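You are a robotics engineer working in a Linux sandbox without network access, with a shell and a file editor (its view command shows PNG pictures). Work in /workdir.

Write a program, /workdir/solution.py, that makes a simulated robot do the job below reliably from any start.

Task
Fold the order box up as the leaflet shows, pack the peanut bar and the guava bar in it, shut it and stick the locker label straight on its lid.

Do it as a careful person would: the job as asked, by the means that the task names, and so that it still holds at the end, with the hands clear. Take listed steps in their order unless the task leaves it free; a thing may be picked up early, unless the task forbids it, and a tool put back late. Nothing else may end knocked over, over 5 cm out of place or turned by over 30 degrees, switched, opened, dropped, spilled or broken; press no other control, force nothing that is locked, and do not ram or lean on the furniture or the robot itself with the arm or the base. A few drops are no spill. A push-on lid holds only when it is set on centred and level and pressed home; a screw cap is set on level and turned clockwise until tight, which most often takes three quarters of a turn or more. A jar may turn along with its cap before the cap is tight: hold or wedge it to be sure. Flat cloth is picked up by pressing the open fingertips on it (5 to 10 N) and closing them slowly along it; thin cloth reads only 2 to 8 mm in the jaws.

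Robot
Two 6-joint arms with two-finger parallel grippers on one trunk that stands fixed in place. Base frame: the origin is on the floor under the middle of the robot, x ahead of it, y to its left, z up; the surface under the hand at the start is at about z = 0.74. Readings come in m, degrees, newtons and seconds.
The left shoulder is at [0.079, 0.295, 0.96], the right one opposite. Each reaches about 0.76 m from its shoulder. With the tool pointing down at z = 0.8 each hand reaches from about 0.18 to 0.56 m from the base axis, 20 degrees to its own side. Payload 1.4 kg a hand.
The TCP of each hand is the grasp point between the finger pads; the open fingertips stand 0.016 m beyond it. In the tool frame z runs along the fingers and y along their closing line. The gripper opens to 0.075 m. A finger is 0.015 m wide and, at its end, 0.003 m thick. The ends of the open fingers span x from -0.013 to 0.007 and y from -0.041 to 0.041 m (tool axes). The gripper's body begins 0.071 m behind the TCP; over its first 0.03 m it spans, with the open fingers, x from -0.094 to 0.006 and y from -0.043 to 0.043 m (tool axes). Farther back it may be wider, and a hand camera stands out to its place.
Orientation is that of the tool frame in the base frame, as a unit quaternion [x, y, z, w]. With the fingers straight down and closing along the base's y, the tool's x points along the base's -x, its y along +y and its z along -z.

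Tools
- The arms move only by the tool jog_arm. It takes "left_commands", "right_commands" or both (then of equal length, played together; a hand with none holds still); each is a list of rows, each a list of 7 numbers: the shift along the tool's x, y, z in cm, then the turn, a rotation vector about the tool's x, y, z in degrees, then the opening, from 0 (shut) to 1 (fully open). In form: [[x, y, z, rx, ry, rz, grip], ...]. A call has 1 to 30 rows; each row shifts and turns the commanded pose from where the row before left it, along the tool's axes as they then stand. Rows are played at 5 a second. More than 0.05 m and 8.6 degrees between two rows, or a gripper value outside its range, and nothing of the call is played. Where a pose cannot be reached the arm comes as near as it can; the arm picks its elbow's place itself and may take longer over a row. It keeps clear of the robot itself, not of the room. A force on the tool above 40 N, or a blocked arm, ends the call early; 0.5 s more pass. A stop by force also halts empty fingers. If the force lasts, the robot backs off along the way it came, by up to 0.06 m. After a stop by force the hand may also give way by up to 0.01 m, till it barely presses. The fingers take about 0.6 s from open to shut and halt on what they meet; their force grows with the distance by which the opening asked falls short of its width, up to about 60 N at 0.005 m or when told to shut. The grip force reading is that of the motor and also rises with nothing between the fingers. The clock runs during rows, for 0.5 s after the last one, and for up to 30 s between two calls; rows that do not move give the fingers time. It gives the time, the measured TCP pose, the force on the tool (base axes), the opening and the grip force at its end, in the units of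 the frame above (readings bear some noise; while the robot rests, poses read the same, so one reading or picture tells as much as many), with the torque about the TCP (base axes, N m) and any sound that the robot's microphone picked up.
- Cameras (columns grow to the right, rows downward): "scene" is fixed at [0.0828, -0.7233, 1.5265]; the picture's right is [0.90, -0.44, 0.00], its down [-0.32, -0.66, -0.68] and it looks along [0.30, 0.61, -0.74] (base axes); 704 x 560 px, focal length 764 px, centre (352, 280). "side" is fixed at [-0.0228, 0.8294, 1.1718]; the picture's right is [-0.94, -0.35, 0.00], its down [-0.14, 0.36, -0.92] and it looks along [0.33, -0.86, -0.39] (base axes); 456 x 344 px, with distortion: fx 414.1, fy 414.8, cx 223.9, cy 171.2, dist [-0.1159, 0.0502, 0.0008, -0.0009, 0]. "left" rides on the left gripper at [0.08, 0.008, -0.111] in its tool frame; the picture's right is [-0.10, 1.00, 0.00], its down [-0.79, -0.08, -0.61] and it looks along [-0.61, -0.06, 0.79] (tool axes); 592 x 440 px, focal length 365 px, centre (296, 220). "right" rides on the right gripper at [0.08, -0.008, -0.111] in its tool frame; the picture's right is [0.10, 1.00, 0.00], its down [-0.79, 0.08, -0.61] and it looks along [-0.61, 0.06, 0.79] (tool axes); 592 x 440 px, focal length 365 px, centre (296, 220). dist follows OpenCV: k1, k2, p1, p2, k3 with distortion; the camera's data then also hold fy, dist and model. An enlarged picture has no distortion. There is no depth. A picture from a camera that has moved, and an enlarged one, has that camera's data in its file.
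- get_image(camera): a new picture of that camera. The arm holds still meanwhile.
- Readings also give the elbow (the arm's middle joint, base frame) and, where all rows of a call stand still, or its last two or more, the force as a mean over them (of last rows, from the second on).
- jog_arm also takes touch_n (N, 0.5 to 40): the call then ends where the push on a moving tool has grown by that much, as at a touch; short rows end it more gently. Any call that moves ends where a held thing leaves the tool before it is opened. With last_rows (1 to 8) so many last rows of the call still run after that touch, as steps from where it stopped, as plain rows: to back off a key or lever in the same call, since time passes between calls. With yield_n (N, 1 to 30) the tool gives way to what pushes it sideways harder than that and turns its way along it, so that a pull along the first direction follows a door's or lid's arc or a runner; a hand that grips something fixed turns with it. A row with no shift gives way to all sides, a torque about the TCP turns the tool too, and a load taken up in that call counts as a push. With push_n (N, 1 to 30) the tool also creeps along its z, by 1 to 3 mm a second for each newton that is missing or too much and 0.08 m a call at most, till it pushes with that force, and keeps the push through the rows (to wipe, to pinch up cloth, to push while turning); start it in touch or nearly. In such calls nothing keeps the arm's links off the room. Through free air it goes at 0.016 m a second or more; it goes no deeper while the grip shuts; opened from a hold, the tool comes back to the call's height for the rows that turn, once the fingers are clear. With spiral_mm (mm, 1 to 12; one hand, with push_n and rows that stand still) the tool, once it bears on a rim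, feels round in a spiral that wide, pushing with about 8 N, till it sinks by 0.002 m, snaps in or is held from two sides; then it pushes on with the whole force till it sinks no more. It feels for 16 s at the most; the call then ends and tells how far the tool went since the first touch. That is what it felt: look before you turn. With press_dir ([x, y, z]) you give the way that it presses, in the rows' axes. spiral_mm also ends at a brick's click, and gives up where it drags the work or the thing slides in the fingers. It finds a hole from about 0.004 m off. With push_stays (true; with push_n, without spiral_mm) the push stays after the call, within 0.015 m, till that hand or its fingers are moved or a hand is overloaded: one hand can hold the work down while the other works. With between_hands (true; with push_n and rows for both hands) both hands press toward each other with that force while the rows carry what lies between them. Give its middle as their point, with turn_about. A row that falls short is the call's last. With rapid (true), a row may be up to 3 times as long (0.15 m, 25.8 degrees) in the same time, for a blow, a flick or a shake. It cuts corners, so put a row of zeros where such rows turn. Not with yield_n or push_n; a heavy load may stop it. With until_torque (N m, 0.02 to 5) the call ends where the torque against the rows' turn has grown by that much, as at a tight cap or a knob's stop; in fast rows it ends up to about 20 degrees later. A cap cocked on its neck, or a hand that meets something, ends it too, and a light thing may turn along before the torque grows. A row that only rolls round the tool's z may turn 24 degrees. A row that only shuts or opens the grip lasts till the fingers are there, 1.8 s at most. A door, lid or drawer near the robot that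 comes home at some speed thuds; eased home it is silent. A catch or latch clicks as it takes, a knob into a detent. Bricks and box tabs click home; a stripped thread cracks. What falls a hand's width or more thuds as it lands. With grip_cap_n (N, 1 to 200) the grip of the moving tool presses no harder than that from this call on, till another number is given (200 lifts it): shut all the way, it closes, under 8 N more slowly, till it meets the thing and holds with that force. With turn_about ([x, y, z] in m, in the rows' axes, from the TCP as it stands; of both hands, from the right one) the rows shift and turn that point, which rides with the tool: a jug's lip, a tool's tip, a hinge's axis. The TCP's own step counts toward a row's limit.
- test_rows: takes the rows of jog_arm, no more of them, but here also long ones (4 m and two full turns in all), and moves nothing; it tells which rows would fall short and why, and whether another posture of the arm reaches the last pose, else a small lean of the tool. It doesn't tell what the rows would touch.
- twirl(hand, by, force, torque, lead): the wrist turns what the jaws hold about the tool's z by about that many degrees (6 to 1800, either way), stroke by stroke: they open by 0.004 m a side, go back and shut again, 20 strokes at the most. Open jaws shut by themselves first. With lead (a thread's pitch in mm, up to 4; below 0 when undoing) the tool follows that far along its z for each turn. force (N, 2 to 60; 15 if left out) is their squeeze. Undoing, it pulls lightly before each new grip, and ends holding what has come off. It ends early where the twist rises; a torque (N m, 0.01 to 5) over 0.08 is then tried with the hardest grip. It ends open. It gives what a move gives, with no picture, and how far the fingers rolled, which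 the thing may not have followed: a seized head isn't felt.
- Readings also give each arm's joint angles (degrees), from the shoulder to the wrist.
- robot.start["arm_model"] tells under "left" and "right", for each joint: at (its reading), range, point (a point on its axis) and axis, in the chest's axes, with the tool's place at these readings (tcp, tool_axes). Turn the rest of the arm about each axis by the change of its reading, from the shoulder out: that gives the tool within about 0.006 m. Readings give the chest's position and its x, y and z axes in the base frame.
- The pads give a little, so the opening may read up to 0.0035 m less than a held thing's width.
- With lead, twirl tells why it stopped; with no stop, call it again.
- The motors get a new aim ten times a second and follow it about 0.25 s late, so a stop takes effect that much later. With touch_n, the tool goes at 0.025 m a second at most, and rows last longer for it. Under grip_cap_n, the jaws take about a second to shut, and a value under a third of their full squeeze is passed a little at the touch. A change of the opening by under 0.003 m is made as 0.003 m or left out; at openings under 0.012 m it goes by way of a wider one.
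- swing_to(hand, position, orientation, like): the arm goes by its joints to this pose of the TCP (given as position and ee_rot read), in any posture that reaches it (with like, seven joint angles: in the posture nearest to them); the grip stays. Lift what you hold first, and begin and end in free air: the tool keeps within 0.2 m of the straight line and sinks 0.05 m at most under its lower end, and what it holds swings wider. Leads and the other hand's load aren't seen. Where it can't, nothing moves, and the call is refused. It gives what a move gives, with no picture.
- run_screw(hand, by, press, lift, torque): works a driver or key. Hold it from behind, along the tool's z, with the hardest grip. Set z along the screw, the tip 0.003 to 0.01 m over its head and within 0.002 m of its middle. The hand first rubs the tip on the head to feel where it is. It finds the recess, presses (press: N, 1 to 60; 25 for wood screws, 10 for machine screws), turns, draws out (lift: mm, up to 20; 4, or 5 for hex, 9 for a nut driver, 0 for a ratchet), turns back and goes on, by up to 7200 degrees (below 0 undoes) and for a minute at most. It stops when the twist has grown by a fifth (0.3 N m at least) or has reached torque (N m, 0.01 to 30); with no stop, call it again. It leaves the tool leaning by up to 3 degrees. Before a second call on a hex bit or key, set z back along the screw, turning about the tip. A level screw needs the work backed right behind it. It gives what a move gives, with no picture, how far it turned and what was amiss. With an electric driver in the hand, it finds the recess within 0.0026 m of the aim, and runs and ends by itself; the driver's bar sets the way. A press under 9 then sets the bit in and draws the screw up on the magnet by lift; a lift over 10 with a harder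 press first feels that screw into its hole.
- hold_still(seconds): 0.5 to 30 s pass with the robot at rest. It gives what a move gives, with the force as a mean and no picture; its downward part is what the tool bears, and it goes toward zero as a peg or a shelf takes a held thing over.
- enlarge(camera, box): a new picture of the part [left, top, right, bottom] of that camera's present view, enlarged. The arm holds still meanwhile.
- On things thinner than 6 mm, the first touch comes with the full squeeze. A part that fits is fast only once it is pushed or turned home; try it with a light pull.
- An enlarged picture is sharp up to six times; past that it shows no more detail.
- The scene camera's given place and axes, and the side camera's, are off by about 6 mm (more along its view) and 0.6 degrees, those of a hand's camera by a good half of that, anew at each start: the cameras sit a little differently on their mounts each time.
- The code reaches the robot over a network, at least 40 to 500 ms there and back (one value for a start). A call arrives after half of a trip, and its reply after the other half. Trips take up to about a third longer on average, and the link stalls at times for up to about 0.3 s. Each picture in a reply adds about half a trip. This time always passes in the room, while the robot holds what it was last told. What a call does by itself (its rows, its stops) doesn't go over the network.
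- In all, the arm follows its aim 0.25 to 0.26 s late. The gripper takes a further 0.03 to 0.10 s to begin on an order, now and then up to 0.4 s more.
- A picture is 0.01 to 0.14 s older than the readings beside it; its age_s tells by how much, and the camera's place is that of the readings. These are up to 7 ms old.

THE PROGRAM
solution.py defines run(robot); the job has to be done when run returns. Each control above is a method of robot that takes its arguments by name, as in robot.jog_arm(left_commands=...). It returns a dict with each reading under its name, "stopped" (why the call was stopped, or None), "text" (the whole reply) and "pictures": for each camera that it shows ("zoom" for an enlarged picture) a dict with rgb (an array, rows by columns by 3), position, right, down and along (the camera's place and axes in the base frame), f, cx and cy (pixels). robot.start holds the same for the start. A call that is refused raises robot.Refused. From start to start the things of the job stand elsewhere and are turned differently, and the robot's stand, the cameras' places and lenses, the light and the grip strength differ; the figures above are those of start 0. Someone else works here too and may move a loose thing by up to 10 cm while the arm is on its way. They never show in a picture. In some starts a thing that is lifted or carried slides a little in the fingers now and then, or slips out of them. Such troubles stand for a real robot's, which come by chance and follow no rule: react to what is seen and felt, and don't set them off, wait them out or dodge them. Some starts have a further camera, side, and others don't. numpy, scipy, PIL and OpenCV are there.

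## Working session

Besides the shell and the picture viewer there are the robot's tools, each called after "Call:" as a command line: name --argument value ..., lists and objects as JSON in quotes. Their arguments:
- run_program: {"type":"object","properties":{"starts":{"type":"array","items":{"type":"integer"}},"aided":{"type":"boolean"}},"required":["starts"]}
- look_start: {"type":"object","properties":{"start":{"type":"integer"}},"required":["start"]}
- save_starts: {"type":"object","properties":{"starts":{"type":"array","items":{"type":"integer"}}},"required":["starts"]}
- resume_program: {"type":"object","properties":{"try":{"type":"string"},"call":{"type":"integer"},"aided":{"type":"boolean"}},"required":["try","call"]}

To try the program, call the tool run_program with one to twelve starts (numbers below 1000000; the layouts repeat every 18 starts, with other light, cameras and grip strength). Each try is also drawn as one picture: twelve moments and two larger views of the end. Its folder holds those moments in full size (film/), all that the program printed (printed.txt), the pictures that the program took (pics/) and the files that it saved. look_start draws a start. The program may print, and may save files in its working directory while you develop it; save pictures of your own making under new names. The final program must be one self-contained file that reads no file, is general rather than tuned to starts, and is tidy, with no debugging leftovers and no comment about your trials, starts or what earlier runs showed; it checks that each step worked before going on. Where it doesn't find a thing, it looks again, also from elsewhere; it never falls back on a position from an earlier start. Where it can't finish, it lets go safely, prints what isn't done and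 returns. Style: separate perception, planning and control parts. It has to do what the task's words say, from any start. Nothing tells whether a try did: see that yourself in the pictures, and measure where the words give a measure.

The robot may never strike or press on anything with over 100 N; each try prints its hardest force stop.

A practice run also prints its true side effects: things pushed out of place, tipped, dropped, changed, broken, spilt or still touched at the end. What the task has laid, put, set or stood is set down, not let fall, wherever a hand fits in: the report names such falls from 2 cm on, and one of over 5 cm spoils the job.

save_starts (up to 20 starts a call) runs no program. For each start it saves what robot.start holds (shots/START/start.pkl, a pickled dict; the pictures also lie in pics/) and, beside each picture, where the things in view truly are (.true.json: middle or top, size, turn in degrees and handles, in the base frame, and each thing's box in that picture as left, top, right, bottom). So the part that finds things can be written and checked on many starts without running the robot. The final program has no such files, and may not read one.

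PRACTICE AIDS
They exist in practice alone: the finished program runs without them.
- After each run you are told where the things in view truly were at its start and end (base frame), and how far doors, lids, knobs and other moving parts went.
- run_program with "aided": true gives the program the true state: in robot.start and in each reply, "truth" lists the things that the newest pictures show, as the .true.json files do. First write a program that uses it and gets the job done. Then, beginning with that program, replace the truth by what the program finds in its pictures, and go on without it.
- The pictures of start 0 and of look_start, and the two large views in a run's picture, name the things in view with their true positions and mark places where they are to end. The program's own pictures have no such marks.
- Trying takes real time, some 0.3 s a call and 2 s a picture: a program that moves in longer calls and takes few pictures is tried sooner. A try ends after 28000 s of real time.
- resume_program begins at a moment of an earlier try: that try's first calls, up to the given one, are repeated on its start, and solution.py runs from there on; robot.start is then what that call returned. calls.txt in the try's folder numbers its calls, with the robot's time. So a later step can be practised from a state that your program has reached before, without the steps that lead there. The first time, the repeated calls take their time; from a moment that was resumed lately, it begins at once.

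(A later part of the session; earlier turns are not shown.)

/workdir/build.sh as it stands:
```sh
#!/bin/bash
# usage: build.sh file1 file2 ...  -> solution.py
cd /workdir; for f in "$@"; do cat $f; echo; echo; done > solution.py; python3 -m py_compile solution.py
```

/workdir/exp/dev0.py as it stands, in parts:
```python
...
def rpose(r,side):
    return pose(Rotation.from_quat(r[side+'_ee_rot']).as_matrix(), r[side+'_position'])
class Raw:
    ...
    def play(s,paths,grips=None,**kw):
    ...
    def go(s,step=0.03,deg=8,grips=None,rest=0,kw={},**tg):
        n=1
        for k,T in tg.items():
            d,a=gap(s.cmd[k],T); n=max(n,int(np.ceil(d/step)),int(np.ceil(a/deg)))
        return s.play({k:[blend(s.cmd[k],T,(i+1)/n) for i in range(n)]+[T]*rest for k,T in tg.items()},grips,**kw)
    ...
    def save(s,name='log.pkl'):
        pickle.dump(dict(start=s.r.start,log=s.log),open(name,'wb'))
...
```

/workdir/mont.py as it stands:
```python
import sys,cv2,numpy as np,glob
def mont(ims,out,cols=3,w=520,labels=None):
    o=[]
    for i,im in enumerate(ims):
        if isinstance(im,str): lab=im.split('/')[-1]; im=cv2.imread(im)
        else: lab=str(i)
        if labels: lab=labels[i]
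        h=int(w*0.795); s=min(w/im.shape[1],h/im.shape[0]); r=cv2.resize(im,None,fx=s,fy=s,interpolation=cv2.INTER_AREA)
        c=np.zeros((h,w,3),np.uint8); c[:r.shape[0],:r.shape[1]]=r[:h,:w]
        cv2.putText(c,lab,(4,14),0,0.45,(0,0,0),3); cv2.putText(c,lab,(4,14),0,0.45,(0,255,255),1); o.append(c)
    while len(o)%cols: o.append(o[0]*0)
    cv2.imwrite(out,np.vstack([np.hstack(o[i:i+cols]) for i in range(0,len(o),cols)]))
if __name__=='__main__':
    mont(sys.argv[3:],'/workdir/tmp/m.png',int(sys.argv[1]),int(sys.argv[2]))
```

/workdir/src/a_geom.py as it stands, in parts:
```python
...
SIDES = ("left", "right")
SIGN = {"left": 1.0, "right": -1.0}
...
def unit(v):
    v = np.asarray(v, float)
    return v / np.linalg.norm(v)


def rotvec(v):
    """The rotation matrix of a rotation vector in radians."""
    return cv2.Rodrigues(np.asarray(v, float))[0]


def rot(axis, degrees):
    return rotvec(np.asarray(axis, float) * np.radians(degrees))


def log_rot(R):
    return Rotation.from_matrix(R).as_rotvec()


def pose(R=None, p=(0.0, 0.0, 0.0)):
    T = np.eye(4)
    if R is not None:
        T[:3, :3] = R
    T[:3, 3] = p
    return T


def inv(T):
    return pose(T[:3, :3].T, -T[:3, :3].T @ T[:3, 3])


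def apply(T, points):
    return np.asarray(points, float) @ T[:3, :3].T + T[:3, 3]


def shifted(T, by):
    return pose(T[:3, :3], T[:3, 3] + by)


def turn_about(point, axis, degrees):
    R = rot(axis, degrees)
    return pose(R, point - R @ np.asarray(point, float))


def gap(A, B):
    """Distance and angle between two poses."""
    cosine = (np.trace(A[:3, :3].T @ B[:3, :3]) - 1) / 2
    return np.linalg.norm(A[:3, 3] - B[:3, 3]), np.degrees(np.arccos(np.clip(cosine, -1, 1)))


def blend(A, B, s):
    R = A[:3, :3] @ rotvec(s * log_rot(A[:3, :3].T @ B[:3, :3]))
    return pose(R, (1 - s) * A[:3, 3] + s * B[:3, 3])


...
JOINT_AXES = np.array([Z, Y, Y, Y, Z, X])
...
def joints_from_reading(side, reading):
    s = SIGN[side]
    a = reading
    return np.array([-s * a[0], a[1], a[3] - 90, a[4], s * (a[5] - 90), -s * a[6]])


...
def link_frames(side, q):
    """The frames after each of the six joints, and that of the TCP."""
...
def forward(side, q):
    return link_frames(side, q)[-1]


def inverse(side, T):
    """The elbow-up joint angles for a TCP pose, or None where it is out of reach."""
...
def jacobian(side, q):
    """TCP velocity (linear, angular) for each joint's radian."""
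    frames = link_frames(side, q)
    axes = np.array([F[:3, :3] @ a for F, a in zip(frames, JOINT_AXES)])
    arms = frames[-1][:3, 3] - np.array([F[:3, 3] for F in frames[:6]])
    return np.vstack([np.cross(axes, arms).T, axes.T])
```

```bash
cd /workdir && cat > src/b_model.py <<'EOF'
# ----------------------------------------------------------------------------------------------
# The order box: rigid panels on creases. Its frame lies in the middle of the bottom panel,
# with x toward the lid, y to the left and z up.
# ----------------------------------------------------------------------------------------------

CARD = 0.003  # thickness of the board


class Panel:
    """A panel as it lies in the flat blank. Corners are in mm; a third entry marks that the
    edge from that corner on is a crease and not a cut."""

    def __init__(self, parent, pivot, axis, corners, holes=()):
        self.parent = parent
        self.pivot = np.array([pivot[0], pivot[1], 0.0]) / 1000
        self.axis = np.asarray(axis, float)
        self.outline = np.array([[c[0], c[1], 0.0] for c in corners]) / 1000
        self.holes = [np.array([[c[0], c[1], 0.0] for c in hole]) / 1000 for hole in holes]
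        samples = [self._sample(self.outline, [len(c) == 2 for c in corners], 1.0)]
        samples += [self._sample(hole, [True] * len(hole), -1.0) for hole in self.holes]
        self.edge_points = np.vstack([s[0] for s in samples])
        self.edge_normals = np.vstack([s[1] for s in samples])

    @staticmethod
    def _sample(loop, is_cut, outward, spacing=0.004):
        following = np.roll(loop, -1, axis=0)
        outward *= np.sign(np.cross(loop, following)[:, 2].sum())
        points, normals = [np.zeros((0, 3))], [np.zeros((0, 3))]
        for a, b, cut in zip(loop, following, is_cut):
            n = int(np.linalg.norm(b - a) / spacing + 0.1)
            if cut and n:
                points.append(a + np.outer((np.arange(n) + 0.5) / n, b - a))
                normals.append(np.tile(outward * np.cross(unit(b - a), Z), (n, 1)))
        return np.vstack(points), np.vstack(normals)


def make_panels():
    c = "crease"
    notch = [(-115.3 + 10.5 * np.sin(a), 10.5 * np.cos(a)) for a in np.linspace(0, np.pi, 7)]
    corner = [(255 + 22 * np.sin(a), 55.7 + 22 * np.cos(a)) for a in np.linspace(0, np.pi / 2, 6)]
    slots = [[(a * 18, b * 84.6), (a * 42, b * 84.6), (a * 42, b * 89), (a * 18, b * 89)]
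             for a in (1, -1) for b in (1, -1)]
    panels = {
        "bottom": Panel(None, (0, 0), Z, [(56.5, 93.2, c), (-56.5, 93.2, c), (-56.5, -93.2, c), (56.5, -93.2, c)],
                        slots),
        "front": Panel("bottom", (-56.5, 0), Y,
                       [(-56.5, 90, c), (-115.3, 90)] + notch + [(-115.3, -90, c), (-56.5, -90, c)]),
        "back": Panel("bottom", (56.5, 0), -Y, [(56.5, 90, c), (114.2, 90, c), (114.2, -90, c), (56.5, -90, c)]),
        "lid": Panel("back", (114.2, 0), -Y, [(114.2, 82, c), (223.6, 82, c), (223.6, -82, c), (114.2, -82, c)]),
        "tuck": Panel("lid", (223.6, 0), -Y,
                      [(223.6, 77.7)] + corner + [(u, -v) for u, v in corner[::-1]] + [(223.6, -77.7, c)]),
    }
    ear = [(113, 90), (111, 117.5), (96.5, 143), (63, 143), (59.5, 139.5), (59.5, 90, c)]
    wing = [(218.8, 82), (201.5, 131.5), (164, 131.5), (149, 122.8), (137, 113.5), (127, 102.5), (121, 92),
            (118.5, 82, c)]
    inner = [(54.3, 158.1), (51, 215), (41, 215), (39, 218.3), (21, 218.3), (19, 215)]
    inner += [(-u, v) for u, v in inner[:0:-1]] + [(-54.3, 158.1, c)]
    outer = [(58.3, 93.2), (58.3, 151.3, c), (-58.3, 151.3), (-58.3, 93.2, c)]
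    top = [(54.5, 151.3), (54.5, 158.1, c), (-54.5, 158.1), (-54.5, 151.3, c)]
    for side, s in SIGN.items():
        def mirrored(corners, along=1.0):
            return [(along * p[0], s * p[1]) + tuple(p[2:]) for p in corners]
        panels[side + " front ear"] = Panel("front", (0, s * 90), s * X, mirrored(ear, -1.0))
        panels[side + " back ear"] = Panel("back", (0, s * 90), s * X, mirrored(ear))
        panels[side + " wing"] = Panel("lid", (0, s * 82), s * X, mirrored(wing))
        panels[side + " outer"] = Panel("bottom", (0, s * 93.2), s * X, mirrored(outer))
        panels[side + " top"] = Panel(side + " outer", (0, s * 151.3), s * X, mirrored(top))
        panels[side + " inner"] = Panel(side + " top", (0, s * 158.1), s * X, mirrored(inner))
    return panels


PANELS = make_panels()
CREASES = [name for name in PANELS if name != "bottom"]


def panel_frames(angles, box=np.eye(4)):
    """For each panel, the pose that carries its points in the flat blank to where they are."""
    frames = {"bottom": box}
    for name in CREASES:
        panel = PANELS[name]
        frames[name] = frames[panel.parent] @ turn_about(panel.pivot, panel.axis, angles.get(name, 0.0))
    return frames
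EOF
cat > exp/flatfit.py <<'EOF'
def campose(p): 
    M=np.array([p['right'],p['down'],p['along']]).T; U,_,V=np.linalg.svd(M); return pose(U@V,p['position'])
def white(rgb):
    im=cv2.resize(rgb,None,fx=.25,fy=.25,interpolation=cv2.INTER_AREA).reshape(-1,3).astype(float)+1
    w=np.log(im[:,0]/im[:,2]); h=np.log(im[:,0]/im[:,1])
    ok=(im[:,1]>130)&(im.max(1)<250)&(w<0.3)&(w>-0.2)
    return np.median(w[ok]),np.median(h[ok])
def feats(rgb,wb):
    f=np.log(cv2.GaussianBlur(rgb.astype(np.float32),(0,0),0.7)+4)
    return np.dstack([f[...,1],f[...,0]-f[...,2]-wb[0],f[...,0]-f[...,1]-wb[1]]).astype(np.float32)
def proj(C,p,P):
    d=apply(inv(C),P); z=np.maximum(d[...,2],1e-3); return np.stack([p['cx']+p['f']*d[...,0]/z,p['cy']+p['f']*d[...,1]/z],-1)
EP=np.vstack([q.edge_points for q in PANELS.values()]); EN=np.vstack([q.edge_normals for q in PANELS.values()])
def dpose(x): return pose(rotvec(x[3:6]),x[:3])
def flatfit(p,B,wb,C=None,ranges=(60,45,30,20,12,8,5,3,3),prior=(0.01,0.07),piv=0.13):
    F=feats(p['rgb'],wb); H,W=F.shape[:2]
    C0=campose(p); C=C0.copy() if C is None else C
    P=apply(B,EP+[0,0,CARD/2]); N=EN@B[:3,:3].T; Pb=apply(B,EP-[0,0,CARD/2])
    PV=pose(p=[0,0,piv]); D=inv(PV)@inv(C0)@C@PV; x=np.r_[D[:3,3],log_rot(D[:3,:3])]
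    mk=lambda x:C0@PV@dpose(x)@inv(PV)
    for rg in ranges:
        C=mk(x); uv=proj(C,p,P); t=proj(C,p,P+np.cross(Z,N)*1e-4)-uv; t/=np.linalg.norm(t,axis=1,keepdims=True)+1e-12
        n=np.c_[t[:,1],-t[:,0]]; n*=np.sign(((proj(C,p,P+N*1e-4)-uv)*n).sum(1))[:,None]
        strip=np.maximum(((proj(C,p,Pb)-uv)*n).sum(1),0)
        s=np.arange(-rg-6,rg+18.01,0.5); g=(uv[:,None]+n[:,None]*s[None,:,None]).astype(np.float32)
        S=cv2.remap(F,g[...,0],g[...,1],cv2.INTER_LINEAR,borderMode=cv2.BORDER_CONSTANT,borderValue=(0,-1,0))
        L=S[...,0]; card=(abs(S[...,1]-.4)<.15)&(abs(S[...,2]-.15)<.1)&(L>3.8); tab=(abs(S[...,1])<.2)&(L>4.5)
        i=np.arange(12,12+4*rg+1); o=np.minimum(i[None]+6+np.round(2*strip).astype(int)[:,None],len(s)-1)
        ok=card[:,i-6]&card[:,i-10]&np.take_along_axis(tab,o,1)
        E=np.exp(L); gr=(E[:,i+1]-E[:,i-1])/E[:,i-6]
        sg=np.where(strip>0.01,-1,1)[:,None]; sc=gr*sg*ok
        if rg>5: sc=np.maximum(sc,(S[:,i-2,1]-S[:,i+2,1])*ok)
        j=(sc*(1-0.5*abs(s[i])/rg)).argmax(1); a=np.arange(len(j)); good=(sc[a,j]>0.04)&(j>0)&(j<len(i)-1)
        if rg<=5: good&=(strip<=0.01)|(strip>2)
        jj=np.clip(j,1,len(i)-2); y0,y1,y2=[(gr*sg)[a,jj+k] for k in (-1,0,1)]
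        off=s[i][j]+0.5*np.clip(0.5*(y0-y2)/np.minimum(y0-2*y1+y2,-1e-6),-1,1)*(rg<=5)
        tgt=uv+n*off[:,None]
        Pg,ng,tg=P[good],n[good],tgt[good]
        res=lambda x:((proj(mk(x),p,Pg)-tg)*ng).sum(1)
        for it in range(4):
            r=res(x); J=np.array([(res(x+e*1e-6)-r)/1e-6 for e in np.eye(6)]).T
            sig=max(0.5,rg/6); w=1/(1+(r/sig)**2)/sig**2/10
            Pr=np.diag([1/prior[0]**2]*3+[1/prior[1]**2]*3); A=J.T@(J*w[:,None])
            x=x-np.linalg.solve(A+Pr,J.T@(w*r)+Pr@x)
    r=res(x); C=mk(x)
    return dict(C=C,x=x,r=r,good=good,P=Pg,n=ng,t=tg,cov=np.linalg.inv(A+Pr),strip=strip[good],inl=(abs(r)<1).sum(),vis=((uv>0)&(uv<[W,H])).all(1).sum())
def draw(p,C,frames,col=(0,255,0),im=None,s=1):
    if im is None: im=cv2.resize(np.ascontiguousarray(p['rgb'][...,::-1]),None,fx=s,fy=s)
    for n,q in PANELS.items():
        for loop in [q.outline]+q.holes:
            P=apply(frames[n],loop)
            if apply(inv(C),P)[:,2].min()<0.01: continue
            cv2.polylines(im,[np.round(((proj(C,p,P)+.5)*s-.5)*8).astype(np.int32)],True,col,1,cv2.LINE_AA,3)
    return im
EOF
cat > lib.py <<'EOF'
import sys; sys.path.insert(0,'/workdir')
for f in ['src/a_geom.py','src/b_model.py','exp/dev0.py','exp/flatfit.py']: exec(compile(open('/workdir/'+f).read(),f,'exec'))
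from mont import mont
EOF
cat > tmp/cal1.py <<'EOF'
exec(open('/workdir/lib.py').read())
out={}
for st,yaw,c in [(4,-6.2,[.3653,.0648]),(5,.4,[.3427,.1123]),(17,-3.5,[.3294,.022])]:
    L=pickle.load(open(f'runs/004_start{st}/log.pkl','rb')); B=pose(rot(Z,yaw),c+[.7415]); ims=[]
    for k in SIDES:
        E=[e for e in L['log'] if e['tag']=='pic' and e['cam']==k]
        wbs=np.array([white(e['pic']['rgb']) for e in E]); wb=np.nanmedian(wbs,0); print(st,k,wb,np.nanstd(wbs,0))
        M=inv(rpose(E[0]['r'],k))@campose(E[0]['pic']); print('mount',M[:3,3],M[:3,2])
        for e in E:
            f=flatfit(e['pic'],B,wb); T=campose(e['pic'])@inv(M); Tt=f['C']@inv(M)
            q=inverse(k,T); out.setdefault((st,k),[]).append(dict(f=f,q=q,M=M,qc=inverse(k,e['cmd'][k]),p={a:b for a,b in e['pic'].items() if a!='rgb'},B=B))
            if st==5 and k=='left': print(np.round(q),'dp',np.round((Tt-T)[:3,3]*1e3,1),'dr',np.round(np.degrees(log_rot(T[:3,:3].T@Tt[:3,:3])),1),f['inl'],f['vis'],'%.2f'%np.median(abs(f['r'])),np.round(np.sqrt(np.diag(f['cov']))[:3]*1e3,1))
            ims.append(draw(e['pic'],f['C'],panel_frames({},shifted(B,[0,0,.0015]))))
    mont(ims[:6]+ims[22:28],f'tmp/m{st}.png',4,400)
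pickle.dump(out,open('tmp/cal.pkl','wb'))
EOF
python3 tmp/cal1.py
```

```text
4 left [0.2032 0.0953] [0.0049 0.0029]
mount [ 0.0796  0.009  -0.1097] [-0.6089 -0.0597  0.791 ]
4 right [0.2271 0.1024] [0.0047 0.0019]
mount [ 0.0812 -0.0086 -0.1106] [-0.6085  0.06    0.7913]
5 left [0.1769 0.0572] [0.0069 0.0016]
mount [ 0.0795  0.0086 -0.1099] [-0.6084 -0.0607  0.7913]
[-20.  29.   9.  42.   1.   3.] dp [ 0.2 -3.9  5. ] dr [-0.4 -3.3  2. ] 113 209 0.13 [1.1 0.8 0.7]
[-12.  45. -21.  71. -21.   3.] dp [ 0.5 -2.  -0.5] dr [-0.4 -3.7  3.9] 156 259 0.21 [1.3 0.7 0.6]
[-54.  11.  35.  32.  29. -13.] dp [ -5.6 -10.    4.9] dr [ 0.6 -2.7  1. ] 174 337 0.15 [1.1 0.6 0.5]
[-22.  -6.  55.  19. -11.  71.] dp [ 0.  -6.7 10.4] dr [-3.  -0.9  3.1] 169 340 0.13 [1.6 0.9 1.2]
[ -6.   8.  16.  69. -22.  78.] dp [ 2.1 -2.5  4.4] dr [-3.2 -0.5  3.8] 206 324 0.13 [1.8 1.4 0.9]
[-16. -15.  36.  51. -13.  31.] dp [ 0.1 -2.9  7.5] dr [-1.8 -2.9  3.1] 186 362 0.11 [1.4 1.  0.8]
[-44.  24.  -2.  53.  10.   8.] dp [-2.5 -8.9  5.2] dr [-0.4 -3.2  1.8] 154 226 0.10 [1.5 1.3 0.8]
[ 14. -21.  53.  32. -26.  -6.] dp [-3.2  3.2  7.5] dr [ 0.2 -3.3  4. ] 151 227 0.14 [2.1 1.  2.1]
[-27.   2.  49.   8.  -8.  53.] dp [-1.6 -4.7 10.7] dr [-2.6 -1.8  2.7] 147 258 0.16 [2.2 1.3 1.2]
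[-29. -14.  42.  39.  -2. -29.] dp [-2.5 -4.5  7.5] dr [ 1.7 -3.2  2.7] 194 327 0.13 [1.5 0.6 0.7]
[-31.   4.  42.  34.  -9.  70.] dp [ 0.5 -7.9  6.9] dr [-3.2 -1.   2.6] 134 257 0.13 [1.6 1.  1.1]
[-39.  36.   3.  64.  21. -37.] dp [ -2.1 -10.2  -1.2] dr [ 2.3 -2.9  1.3] 118 313 0.11 [0.8 0.4 0.5]
[-57.  40.  -6.  58.  27.   5.] dp [ -4.3 -11.    1.3] dr [-0.  -2.7  0.8] 123 257 0.15 [1.1 0.8 0.6]
[ -3.  27.   7.  61. -25. -18.] dp [0.3 0.4 0. ] dr [ 0.9 -3.6  4.1] 148 307 0.16 [1.7 0.5 0.9]
[ -8.  12.  17.  57. -12. -13.] dp [ 0.1 -0.5  3.5] dr [ 0.7 -3.5  2.8] 172 320 0.14 [1.8 0.7 1. ]
[-13.  40.  -9.  66.  -2. -37.] dp [ 1.3 -1.7  1. ] dr [ 2.3 -3.2  2.4] 110 209 0.17 [1.1 0.6 0.6]
[-21.  41. -14.  58.  -7. -36.] dp [-0.2 -1.6  2.9] dr [ 1.9 -3.1  2.6] 118 180 0.20 [1.7 0.6 0.4]
[-29.  22.   1.  62.  17. -42.] dp [-2.2 -6.1  4.3] dr [ 2.3 -2.5  1.4] 141 224 0.12 [2.1 0.8 0.9]
[ -3.  42.  -7.  62. -23. -15.] dp [ 0.1 -0.6 -0.1] dr [ 0.6 -3.7  3.8] 130 266 0.18 [0.9 0.5 0.7]
[-36.  11.  23.  37.  -4.  16.] dp [-0.2 -6.5  6.8] dr [-0.8 -3.2  2.5] 163 251 0.11 [1.7 1.3 0.6]
[-19.   9.  34.  37.  -4. -45.] dp [-1.3 -4.   4.9] dr [ 2.3 -2.8  2.9] 163 344 0.16 [0.7 0.4 0.5]
[-56.  32.  13.  44.  29.  46.] dp [ -4.4 -12.1   3.2] dr [-1.5 -1.8  0.7] 123 255 0.14 [1.1 0.7 0.5]
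5 right [0.1016 0.0202] [0.0109 0.0029]
mount [ 0.0809 -0.0087 -0.1104] [-0.6101  0.0593  0.7901]
17 left [0.0391 0.    ] [0.0031 0.0025]
mount [ 0.0799  0.0089 -0.1095] [-0.6112 -0.0599  0.7892]
17 right [0.0741 0.0089] [0.0046 0.0026]
mount [ 0.0807 -0.0085 -0.1106] [-0.6077  0.0598  0.7919]
```

View /workdir/tmp/m5.png

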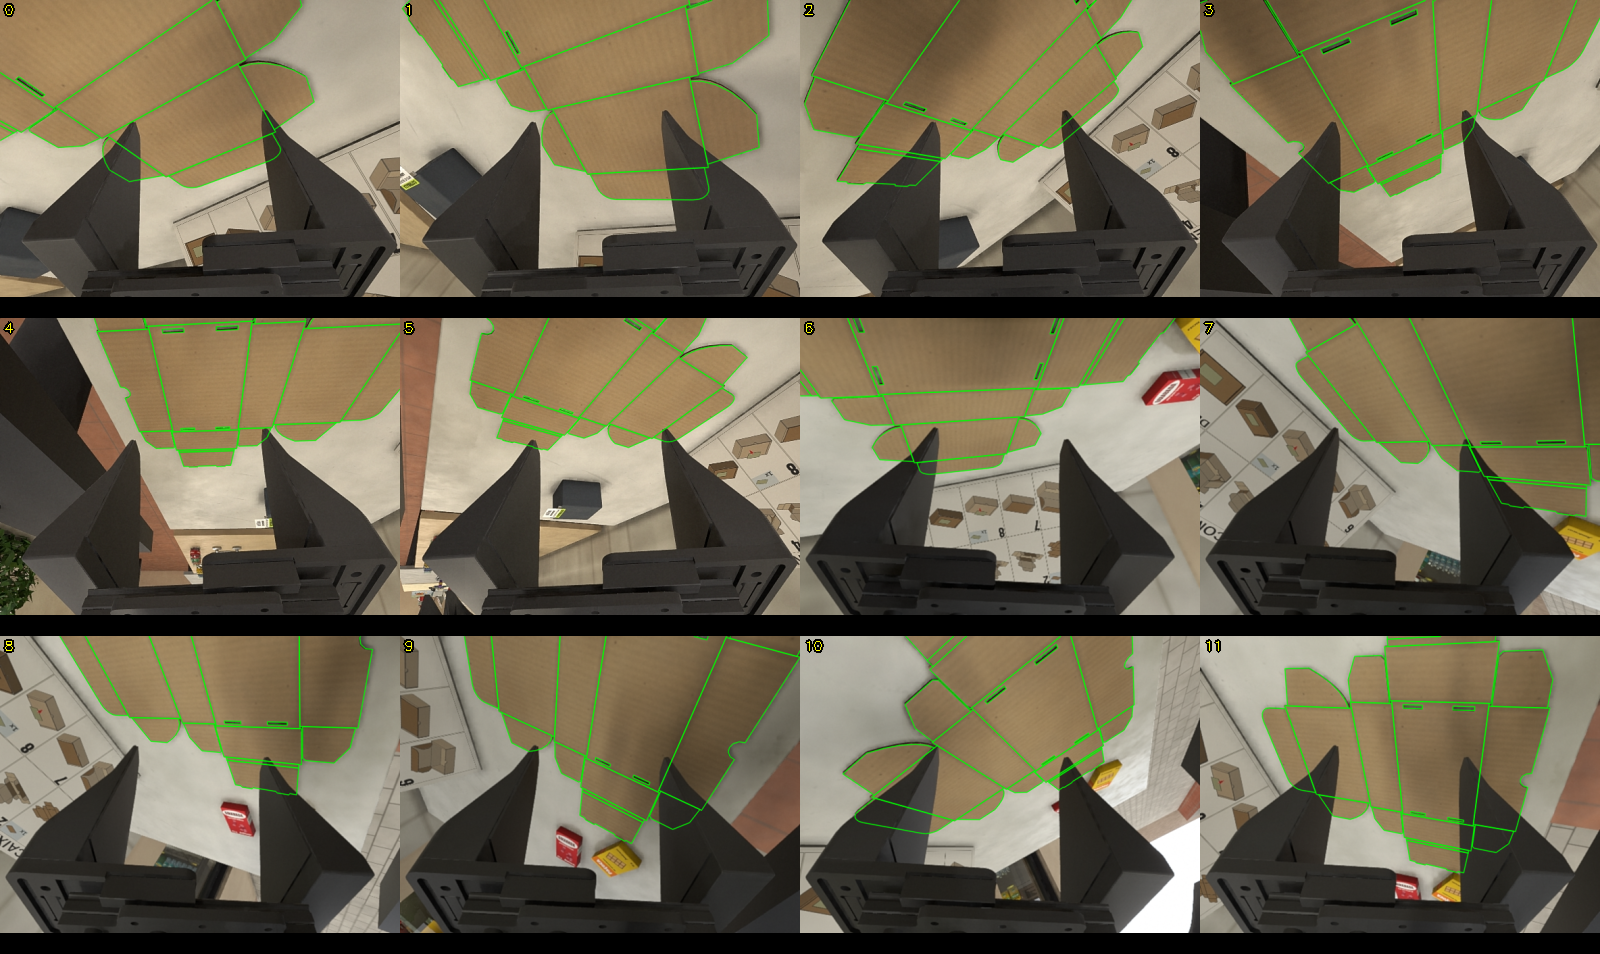

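```bash
cd /workdir && cat > tmp/cal2.py <<'EOF'
exec(open('/workdir/lib.py').read())
from scipy.optimize import least_squares
D=pickle.load(open('tmp/cal.pkl','rb'))
MASS=[(1,1.47,[0,0,.13]),(2,.98,[.12,0,.054]),(3,.47,[.054,0,.04]),(4,.4,[.0,0,0]),(5,.7,[.075,0,0])]
def grav(k,q):
    F=link_frames(k,q); t=np.zeros(6)
    for j,m,c in MASS:
        P=apply(F[j],c)
        for i in range(j+1): t[i]+=np.cross(P-F[i][:3,3],[0,0,-9.81*m])@(F[i][:3,:3]@JOINT_AXES[i])
    return t
np.set_printoptions(precision=2)
for (st,k),E in D.items():
    E=[e for e in E if e['f']['inl']>60 and np.median(abs(e['f']['r']))<0.3]
    for e in E: e['g']=grav(k,e['q'])
    for name,mask in [('off',[1]*12+[0]*18),('+sag',[1]*18+[0]*12),('+lash',[1]*24+[0]*6),('+dir',[1]*30)]:
        mask=np.array(mask+[1,1,1,1])
        def cam(x,e):
            x=x*mask
            q=e['q']+x[:6]+x[12:18]*e['g']+x[18:24]*np.tanh(e['g']/0.05)+x[24:30]*np.tanh((e['qc']-e['q'])/.3)
            return e['B']@pose(rot(Z,x[33]),x[30:33]/1e3)@inv(e['B'])@forward(k,q)@e['M']@dpose(np.r_[x[6:9]/1e3,np.radians(x[9:12])])
        def res(x):
            return np.concatenate([((proj(cam(x,e),e['p'],e['f']['P'])-e['f']['t'])*e['f']['n']).sum(1)[::3] for e in E]+[x/np.r_[[3]*6,[3]*3,[.4]*3,[.5]*18,.3,.3,.1,.05]])
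        s=least_squares(res,np.zeros(34),loss='soft_l1'); x=s.x*mask
        err=np.array([((cam(x,e)-e['f']['C'])@inv(e['M']))[:3,3]*1e3 for e in E])
        er=np.array([np.degrees(log_rot(cam(x,e)[:3,:3]@e['f']['C'][:3,:3].T)) for e in E])
        print(st,k,len(E),name,'px %.2f'%np.median(abs(s.fun)),'mm',err.std(0),'deg',er.std(0))
        if name in('+sag','+dir'): print('      off',x[:6],'cam',x[6:12],'sag',x[13:17],'lash',x[19:23],'dir',x[24:30])
EOF
python3 tmp/cal2.py
```

```text
4 left 22 off px 0.58 mm [0.63 1.3  1.22] deg [0.3  0.2  0.21]
4 left 22 +sag px 0.59 mm [0.57 1.11 1.08] deg [0.25 0.18 0.2 ]
      off [-0.31 -0.71  1.2   1.12  1.15  1.95] cam [-0.36 -0.98 -1.53 -0.29  0.18  0.2 ] sag [ 0.03 -0.04  0.29  0.11] lash [ 0. -0. -0. -0.] dir [-0. -0. -0.  0.  0.  0.]
4 left 22 +lash px 0.52 mm [0.65 1.1  1.09] deg [0.22 0.17 0.2 ]
4 left 22 +dir px 0.40 mm [0.52 1.04 0.77] deg [0.23 0.11 0.1 ]
      off [-0.31 -0.9   0.98  1.05  1.29  1.94] cam [-0.18 -1.24 -1.61 -0.36  0.07  0.1 ] sag [ 0.06 -0.03  0.36 -0.47] lash [-0.02  0.03  0.12  0.08] dir [-0.16 -0.14 -0.05 -0.06 -0.06 -0.07]
4 right 22 off px 0.84 mm [1.43 1.41 1.08] deg [0.28 0.25 0.23]
4 right 22 +sag px 0.72 mm [1.32 1.17 0.9 ] deg [0.24 0.2  0.23]
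      off [-0.47 -1.09 -0.91 -4.69  0.74  1.67] cam [ 1.91 -3.15 -2.75  0.2  -0.18 -0.19] sag [0.07 0.31 0.13 1.14] lash [ 0.  0. -0.  0.] dir [-0.  0. -0. -0. -0. -0.]
4 right 22 +lash px 0.72 mm [1.31 1.17 0.9 ] deg [0.23 0.2  0.23]
4 right 22 +dir px 0.48 mm [0.98 1.07 0.96] deg [0.25 0.24 0.16]
      off [-0.2  -0.04 -1.45 -4.37  0.69  2.05] cam [ 2.47 -2.45 -2.48  0.16 -0.25 -0.26] sag [0.03 0.25 0.12 0.17] lash [-0.   -0.04 -0.06  0.09] dir [-0.2  -0.04 -0.08 -0.11 -0.09 -0.08]
5 left 22 off px 0.49 mm [0.64 1.27 0.63] deg [0.21 0.21 0.22]
5 left 22 +sag px 0.45 mm [0.45 0.96 0.56] deg [0.15 0.16 0.21]
      off [ 0.01 -0.99  0.08 -3.01 -0.16  2.64] cam [-0.92  0.41 -1.74 -0.29 -0.06  0.04] sag [ 0.06 -0.01  0.51  0.85] lash [-0. -0. -0. -0.] dir [ 0. -0.  0.  0. -0.  0.]
5 left 22 +lash px 0.45 mm [0.46 0.82 0.46] deg [0.11 0.14 0.2 ]
5 left 22 +dir px 0.35 mm [0.47 0.75 0.46] deg [0.16 0.13 0.12]
      off [ 0.01 -0.83  0.16 -3.3  -0.17  2.57] cam [-0.76  0.8  -1.88 -0.29 -0.03  0.05] sag [ 0.05 -0.    0.39 -0.01] lash [-0.02  0.    0.14  0.13] dir [-0.14 -0.02 -0.02 -0.04 -0.05 -0.15]
5 right 22 off px 0.86 mm [1.13 1.62 1.2 ] deg [0.29 0.13 0.29]
5 right 22 +sag px 0.68 mm [1.2  1.17 1.1 ] deg [0.25 0.18 0.24]
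      off [ 0.38 -0.66 -0.48 -0.64 -2.87 -0.53] cam [ 2.9   1.14 -2.94 -0.53 -0.26 -0.41] sag [ 0.06  0.24  0.61 -0.19] lash [ 0. -0. -0. -0.] dir [-0.  0. -0.  0.  0.  0.]
5 right 22 +lash px 0.68 mm [1.2  1.16 1.11] deg [0.26 0.17 0.24]
5 right 22 +dir px 0.49 mm [0.64 1.14 0.92] deg [0.19 0.15 0.14]
      off [ 0.62 -0.17 -1.79 -0.04 -2.98 -0.15] cam [ 2.88  1.39 -1.57 -0.49 -0.24 -0.35] sag [ 0.03  0.38  0.17 -1.22] lash [-0.   -0.04 -0.    0.18] dir [-0.23 -0.07 -0.02 -0.07 -0.11 -0.07]
17 left 22 off px 0.58 mm [0.68 0.92 0.73] deg [0.16 0.17 0.2 ]
17 left 22 +sag px 0.52 mm [0.68 0.89 0.76] deg [0.14 0.12 0.2 ]
      off [-0.59 -0.56  0.58  2.55  1.18  2.05] cam [ 1.03  3.5  -1.14  0.27  0.07  0.05] sag [ 0.03 -0.05  0.6   1.12] lash [ 0. -0.  0. -0.] dir [ 0.  0. -0. -0. -0.  0.]
17 left 22 +lash px 0.50 mm [0.74 0.73 0.8 ] deg [0.16 0.11 0.2 ]
17 left 22 +dir px 0.35 mm [0.54 0.63 0.52] deg [0.14 0.09 0.11]
      off [-0.64 -0.39  0.28  2.38  1.27  1.98] cam [ 1.46  3.52 -2.02  0.23 -0.01 -0.03] sag [ 0.04 -0.02  0.53  0.58] lash [-0.01  0.01  0.11  0.07] dir [-0.15 -0.12 -0.05 -0.07 -0.   -0.12]
17 right 22 off px 0.70 mm [1.03 1.13 0.84] deg [0.28 0.23 0.22]
17 right 22 +sag px 0.56 mm [1.01 0.93 0.75] deg [0.19 0.22 0.2 ]
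      off [-0.2  -1.45  0.66 -2.18  0.43  0.42] cam [ 2.77  2.17 11.52 -0.19 -0.22 -0.3 ] sag [0.08 0.09 0.41 0.7 ] lash [ 0.  0.  0. -0.] dir [-0.  0. -0.  0.  0.  0.]
17 right 22 +lash px 0.57 mm [0.85 0.99 0.74] deg [0.19 0.21 0.21]
17 right 22 +dir px 0.32 mm [0.56 0.72 0.57] deg [0.17 0.15 0.11]
      off [-0.2  -1.25  0.48 -2.6   0.29  0.43] cam [ 2.53  2.61 11.04 -0.31 -0.14 -0.22] sag [0.09 0.06 0.38 0.01] lash [-0.03  0.01  0.65  0.12] dir [-0.2  -0.08 -0.03 -0.03 -0.08 -0.04]
```

```bash
cd /workdir && python3 -c "import matplotlib" ; cat > plot.py <<'EOF'
import numpy as np,cv2
COL=[(200,0,0),(0,0,220),(0,150,0),(200,0,200),(0,160,200),(160,160,0),(90,90,90),(0,0,0)]
def plot(series,title='',w=400,h=260,line=False,xl=None,yl=None):
    im=np.full((h,w,3),255,np.uint8)
    xs=np.concatenate([np.asarray(s[0],float) for s in series]); ys=np.concatenate([np.asarray(s[1],float) for s in series])
    x0,x1=xl or (xs.min(),xs.max()+1e-9); y0,y1=yl or (ys.min(),ys.max()+1e-9)
    f=lambda x,y:(int(35+(x-x0)/(x1-x0)*(w-45)),int(h-20-(y-y0)/(y1-y0)*(h-40)))
    def ticks(a,b):
        s=10**np.floor(np.log10((b-a)/2)); s*= 1 if (b-a)/s<8 else 2 if (b-a)/s<15 else 5
        return np.arange(np.ceil(a/s),np.floor(b/s)+1)*s
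    for t in ticks(x0,x1): cv2.line(im,f(t,y0),f(t,y1),(220,220,220)); cv2.putText(im,'%g'%t,(f(t,y0)[0]-8,h-6),0,.33,(0,0,0))
    for t in ticks(y0,y1): cv2.line(im,f(x0,t),f(x1,t),(220,220,220)); cv2.putText(im,'%g'%t,(2,f(x0,t)[1]+3),0,.33,(0,0,0))
    for i,(x,y) in enumerate(series):
        P=[f(a,b) for a,b in zip(x,y)]
        for p in P: cv2.circle(im,p,2,COL[i%8],-1)
        if line: cv2.polylines(im,[np.array(P)],False,COL[i%8])
    cv2.putText(im,title,(40,13),0,.45,(0,0,0)); return im
def grid(ims,cols,out='/workdir/tmp/p.png'):
    while len(ims)%cols: ims.append(ims[0]*0+255)
    cv2.imwrite(out,np.vstack([np.hstack(ims[i:i+cols]) for i in range(0,len(ims),cols)]))
EOF
echo "from plot import plot,grid" >> lib.py
cat > exp/e3.py <<'EOF'
def run(robot):
    R=Raw(robot)
    rng=np.random.default_rng(1)
    for base in ([-5,35,10,25,0,0],[-5,60,-25,25,0,0]):
        q0={k:np.array(base,float)*[SIGN[k],1,1,1,1,1] for k in SIDES}
        R.go(**{k:forward(k,q0[k]) for k in SIDES})
        cur=np.zeros(6)
        for speed,n,reps in ((0.3,1,14),(0.3,5,4),(1.0,4,2)):
            for d in (1,-1):
                for i in range(reps):
                    qs=[cur+d*speed*(j+1)*np.array([1,-1,-1,1,1,1]) for j in range(n)]; cur=qs[-1]
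                    R.play({k:[forward(k,q0[k]+q) for q in qs] for k in SIDES})
    R.save()
EOF
./build.sh src/a_geom.py exp/dev0.py exp/e3.py; python3 -c "
exec(open('lib.py').read())
print(forward('left',[-5,35,10,25,0,0])[:3,3],forward('left',[-5,60,-25,25,0,0])[:3,3])"
```

```text
[0.4863 0.2627 0.8046] [0.6236 0.2507 0.7705]
Traceback (most recent call last):
  File "<string>", line 1, in <module>
    import matplotlib
ModuleNotFoundError: No module named 'matplotlib'
```

Call:
run_program --starts '[5,17]'

```text
start 5: the program ran to its end; ended at 90 s after 82 calls; force stops 1, the hardest at 42 N; side effects: ob label is still touched; picture: runs/005_start5/film.png
truly, at the start (base frame, m): order box middle [0.343, 0.112, 0.741], turned -90.0 degrees; peanut bar middle [0.304, 0.381, 0.748], turned -28.0 degrees; order box inside top [0.347, 0.112, 0.743], turned -90.0 degrees; guava bar middle [0.4, 0.425, 0.748], turned -176.0 degrees; locker label middle [0.49, -0.283, 0.815], turned -78.0 degrees; order box right front ear middle [0.259, -0.003, 0.741], turned to -0.0 degrees (shut 90.0, open 0.0); order box right outer wall middle [0.344, -0.01, 0.741], turned to -0.0 degrees (shut 90.0, open 0.0); order box right wall top middle [0.344, -0.043, 0.741], turned to 0.0 degrees (shut 90.0, open 0.0); order box right inner wall middle [0.344, -0.074, 0.741], turned to 0.0 degrees (shut 90.0, open 0.0); order box front wall middle [0.257, 0.112, 0.741], turned to 0.0 degrees (shut 90.0, open 0.0); order box left outer wall middle [0.342, 0.235, 0.741], turned to -0.0 degrees (shut 90.0, open 0.0); order box left wall top middle [0.341, 0.267, 0.741], turned to 0.0 degrees (shut 90.0, open 0.0); order box left front ear middle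 [0.258, 0.226, 0.741], turned to -0.0 degrees (shut 90.0, open 0.0); order box right back ear middle [0.428, -0.002, 0.741], turned to 0.0 degrees (shut 90.0, open 0.0); order box left inner wall middle [0.341, 0.299, 0.741], turned to 0.0 degrees (shut 90.0, open 0.0); order box left back ear middle [0.426, 0.228, 0.741], turned to 0.0 degrees (shut 90.0, open 0.0)
truly, at the end (base frame, m): order box middle [0.343, 0.112, 0.741], turned -90.0 degrees; peanut bar middle [0.304, 0.381, 0.748], turned -28.0 degrees; order box inside top [0.347, 0.112, 0.743], turned -90.0 degrees; guava bar middle [0.4, 0.425, 0.748], turned -176.0 degrees; locker label middle [0.511, -0.255, 0.815], turned -77.0 degrees; label feeder middle [0.549, -0.271, 0.777], turned -78.0 degrees; order box left lid wing middle [0.512, 0.217, 0.741], turned to 0.0 degrees (shut 90.0, open 0.0); order box tuck flap middle [0.592, 0.114, 0.741], turned to -0.0 degrees (shut 90.0, open 0.0); order box left back ear middle [0.426, 0.228, 0.741], turned to 0.0 degrees (shut 90.0, open 0.0); order box lid middle [0.512, 0.114, 0.741], turned to -0.0 degrees (shut 90.0, open 0.0); leaflet middle [0.763, 0.164, 0.873], turned -79.0 degrees; order box back wall middle [0.428, 0.113, 0.741], turned to -0.0 degrees (shut 90.0, open 0.0); order box right lid wing middle [0.514, 0.01, 0.741], turned to 0.0 degrees (shut 90.0, open 0.0); order box right inner wall middle [0.344, -0.074, 0.741], turned to 0.0 degrees (shut 90.0, open 0.0); order box right back ear middle [0.428, -0.002, 0.741], turned to 0.0 degrees (shut 90.0, open 0.0); order box left wall top middle [0.341, 0.267, 0.741], turned to 0.0 degrees (shut 90.0, open 0.0)
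truly, parts that move: order box right front ear turns from 90 (shut) to 0 (open) degrees: -0 at the start, -0 to -0 on the way, -0 at the end; order box right outer wall turns from 90 (shut) to 0 (open) degrees: -0 at the start, -0 to -0 on the way, -0 at the end; order box right wall top turns from 90 (shut) to 0 (open) degrees: 0 at the start, 0 to 0 on the way, 0 at the end; order box right inner wall turns from 90 (shut) to 0 (open) degrees: 0 at the start, 0 to 0 on the way, 0 at the end; order box front wall turns from 90 (shut) to 0 (open) degrees: 0 at the start, 0 to 0 on the way, 0 at the end; order box left outer wall turns from 90 (shut) to 0 (open) degrees: -0 at the start, -0 to -0 on the way, -0 at the end; order box left wall top turns from 90 (shut) to 0 (open) degrees: 0 at the start, 0 to 0 on the way, 0 at the end; order box left front ear turns from 90 (shut) to 0 (open) degrees: -0 at the start, -0 to -0 on the way, -0 at the end
STOP stopped in row 5 (right hand): the force on the tool passed its limit at 42 N (the readings are from after the stop); the commanded pose is now the measured one
  >> stops so far: 1, the hardest at 42 N
  >> stopped in row 5 (right hand): the force on the tool passed its limit at 42 N (the readings are from after the stop); the commanded pose is now the measured one
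  >> stops so far: 1, the hardest at 42 N
  >> stops so far: 1, the hardest at 42 N
  >> stops so far: 1, the hardest at 42 N
  >> stops so far: 1, the hardest at 42 N
  >> stops so far: 1, the hardest at 42 N
  >> stops so far: 1, the hardest at 42 N
  >> stops so far: 1, the hardest at 42 N
  >> stops so far: 1, the hardest at 42 N
  >> stops so far: 1, the hardest at 42 N
  >> stops so far: 1, the hardest at 42 N
  >> stops so far: 1, the hardest at 42 N
  >> stops so far: 1, the hardest at 42 N
  >> stops so far: 1, the hardest at 42 N
  >> stops so far: 1, the hardest at 42 N
  >> stops so far: 1, the hardest at 42 N
  >> stops so far: 1, the hardest at 42 N
  >> stops so far: 1, the hardest at 42 N
  >> stops so far: 1, the hardest at 42 N
  >> stops so far: 1, the hardest at 42 N
  >> stops so far: 1, the hardest at 42 N
  >> stops so far: 1, the hardest at 42 N
  >> stops so far: 1, the hardest at 42 N
  >> stops so far: 1, the hardest at 42 N
  >> stops so far: 1, the hardest at 42 N
  >> stops so far: 1, the hardest at 42 N
  >> stops so far: 1, the hardest at 42 N
  >> stops so far: 1, the hardest at 42 N
  >> stops so far: 1, the hardest at 42 N
  >> stops so far: 1, the hardest at 42 N
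  >> stops so far: 1, the hardest at 42 N
  >> stops so far: 1, the hardest at 42 N
  >> stops so far: 1, the hardest at 42 N
  >> stops so far: 1, the hardest at 42 N
  >> stops so far: 1, the hardest at 42 N
  >> stops so far: 1, the hardest at 42 N
  >> stops so far: 1, the hardest at 42 N
  >> stops so far: 1, the hardest at 42 N
  >> stops so far: 1, the hardest at 42 N
  >> stops so far: 1, the hardest at 42 N
  >> stops so far: 1, the hardest at 42 N

start 17: the program ran to its end; ended at 93 s after 82 calls; force stops 0; side effects: none; picture: runs/005_start17/film.png
truly, at the start (base frame, m): order box middle [0.329, 0.022, 0.741], turned -93.0 degrees; peanut bar middle [0.217, 0.393, 0.748], turned 100.0 degrees; order box inside top [0.333, 0.022, 0.743], turned -93.0 degrees; guava bar middle [0.435, 0.34, 0.748], turned 19.0 degrees; locker label middle [0.405, -0.236, 0.815], turned -94.0 degrees; order box right front ear middle [0.238, -0.088, 0.741], turned to -0.0 degrees (shut 90.0, open 0.0); order box front wall middle [0.244, 0.027, 0.741], turned to 0.0 degrees (shut 90.0, open 0.0); order box right outer wall middle [0.322, -0.1, 0.741], turned to -0.0 degrees (shut 90.0, open 0.0); order box right wall top middle [0.32, -0.133, 0.741], turned to 0.0 degrees (shut 90.0, open 0.0); order box left inner wall middle [0.341, 0.208, 0.741], turned to 0.0 degrees (shut 90.0, open 0.0); order box right inner wall middle [0.318, -0.164, 0.741], turned to 0.0 degrees (shut 90.0, open 0.0); order box left wall top middle [0.339, 0.177, 0.741], turned to 0.0 degrees (shut 90.0, open 0.0); order box right back ear middle [0.406, -0.098, 0.741], turned to 0.0 degrees (shut 90.0, open 0.0); order box back wall middle [0.415, 0.017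, 0.741], turned to -0.0 degrees (shut 90.0, open 0.0); order box left outer wall middle [0.337, 0.144, 0.741], turned to -0.0 degrees (shut 90.0, open 0.0); order box left front ear middle [0.252, 0.142, 0.741], turned to -0.0 degrees (shut 90.0, open 0.0)
truly, at the end (base frame, m): order box middle [0.329, 0.022, 0.741], turned -93.0 degrees; peanut bar middle [0.217, 0.393, 0.748], turned 100.0 degrees; order box inside top [0.333, 0.022, 0.743], turned -93.0 degrees; guava bar middle [0.435, 0.34, 0.748], turned 19.0 degrees; locker label middle [0.405, -0.236, 0.815], turned -94.0 degrees; leaflet middle [0.753, 0.176, 0.873], turned -93.0 degrees; label feeder middle [0.465, -0.24, 0.777], turned -94.0 degrees; order box left lid wing middle [0.506, 0.115, 0.741], turned to 0.0 degrees (shut 90.0, open 0.0); order box right lid wing middle [0.493, -0.091, 0.741], turned to 0.0 degrees (shut 90.0, open 0.0); order box left back ear middle [0.42, 0.131, 0.741], turned to 0.0 degrees (shut 90.0, open 0.0); order box tuck flap middle [0.578, 0.007, 0.741], turned to -0.0 degrees (shut 90.0, open 0.0); order box right back ear middle [0.406, -0.098, 0.741], turned to 0.0 degrees (shut 90.0, open 0.0); order box lid middle [0.498, 0.012, 0.741], turned to -0.0 degrees (shut 90.0, open 0.0); order box left inner wall middle [0.341, 0.208, 0.741], turned to 0.0 degrees (shut 90.0, open 0.0); order box left wall top middle [0.339, 0.177, 0.741], turned to 0.0 degrees (shut 90.0, open 0.0); order box left outer wall middle [0.337, 0.144, 0.741], turned to -0.0 degrees (shut 90.0, open 0.0)
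truly, parts that move: order box right front ear turns from 90 (shut) to 0 (open) degrees: -0 at the start, -0 to -0 on the way, -0 at the end; order box front wall turns from 90 (shut) to 0 (open) degrees: 0 at the start, 0 to 0 on the way, 0 at the end; order box right outer wall turns from 90 (shut) to 0 (open) degrees: -0 at the start, -0 to -0 on the way, -0 at the end; order box right wall top turns from 90 (shut) to 0 (open) degrees: 0 at the start, 0 to 0 on the way, 0 at the end; order box left inner wall turns from 90 (shut) to 0 (open) degrees: 0 at the start, 0 to 0 on the way, 0 at the end; order box right inner wall turns from 90 (shut) to 0 (open) degrees: 0 at the start, 0 to 0 on the way, 0 at the end; order box left wall top turns from 90 (shut) to 0 (open) degrees: 0 at the start, 0 to 0 on the way, 0 at the end; order box right back ear turns from 90 (shut) to 0 (open) degrees: 0 at the start, 0 to 0 on the way, 0 at the end
```

```bash
cd /workdir && cat > tmp/fr.py <<'EOF'
exec(open('/workdir/lib.py').read())
S=[]
for st in (5,17):
    L=pickle.load(open(f'runs/005_start{st}/log.pkl','rb'))['log']
    for k in SIDES:
        S.append(np.array([joints_from_reading(k,e['r'][k+'_joint angles'])-inverse(k,e['cmd'][k]) for e in L]))
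grid([plot([(range(len(s)),s[:,j]) for s in S],f'j{j} q-qcmd',700,260,True) for j in range(6)],2)
EOF
python3 tmp/fr.py
```

```text
(no output)
```

View /workdir/tmp/p.png

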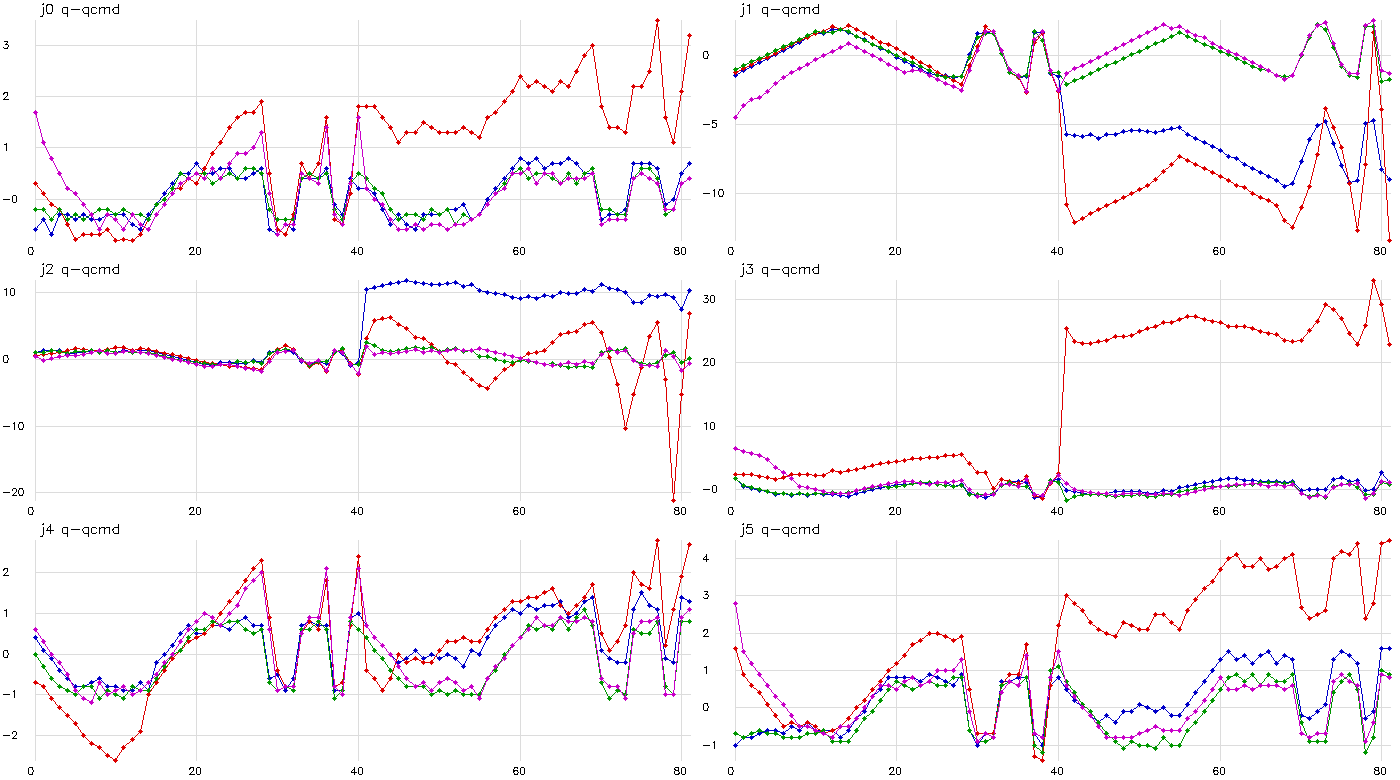

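```bash
cd /workdir && cat > tmp/fr2.py <<'EOF'
exec(open('/workdir/lib.py').read())
src=open('tmp/cal2.py').read(); exec(src[src.index('MASS='):src.index('np.set_print')])
np.set_printoptions(precision=3)
rows=[]
for run in ['004_start4','004_start5','004_start17','005_start17']:
    L=[e for e in pickle.load(open(f'runs/{run}/log.pkl','rb'))['log'] if e['tag']=='move']
    for k in SIDES:
        d=[];prev=None
        for e in L:
            q=joints_from_reading(k,e['r'][k+'_joint angles']); qc=inverse(k,e['cmd'][k])
            tau=jacobian(k,q).T@np.r_[e['r'][k+'_force'],e['r'][k+'_moment']]
            if prev is not None and gap(prev,e['cmd'][k])[0]>1e-4:
                qp=inverse(k,blend(prev,e['cmd'][k],0.8))
                d.append(np.array([qc-q,tau,grav(k,q),qc-qp]))
            prev=e['cmd'][k]
        d=np.array(d); rows.append(d)
        print(run,k,'kp',np.array([-np.polyfit(np.radians(d[:,0,j]),d[:,1,j],1)[0] for j in range(6)]))
ims=[]
for j in range(6):
    ims.append(plot([(d[:,3,j],d[:,0,j]) for d in rows[:6]],f'j{j} lag vs last motion',460,220))
for j in range(1,4):
    ims.append(plot([(d[abs(d[:,3,j])>1,2,j],d[abs(d[:,3,j])>1,0,j]) for d in rows[:6]]+[(rows[6][:,2,j],rows[6][:,0,j])],f'j{j} lag vs gravity',460,220))
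grid(ims,3)
EOF
python3 tmp/fr2.py
```

```text
004_start4 left kp [ 45.031 -37.228 129.199 -56.862   1.755   5.379]
004_start4 right kp [  10.833  -32.72   119.209 -104.136    0.958    4.959]
004_start5 left kp [ 12.643 -24.126 103.133 -21.316  -1.246   3.844]
004_start5 right kp [  8.342 -28.794 130.682 -89.51    4.959   2.351]
004_start17 left kp [ 45.524 -30.68  111.84  -66.866   0.423   4.602]
004_start17 right kp [ 24.583 -30.468 130.957 -98.488   1.773   3.241]
005_start17 left kp [ 45.327  38.054  75.621 -40.297  14.988   8.441]
005_start17 right kp [51.868 57.49  68.599  9.732 14.4    9.533]
```

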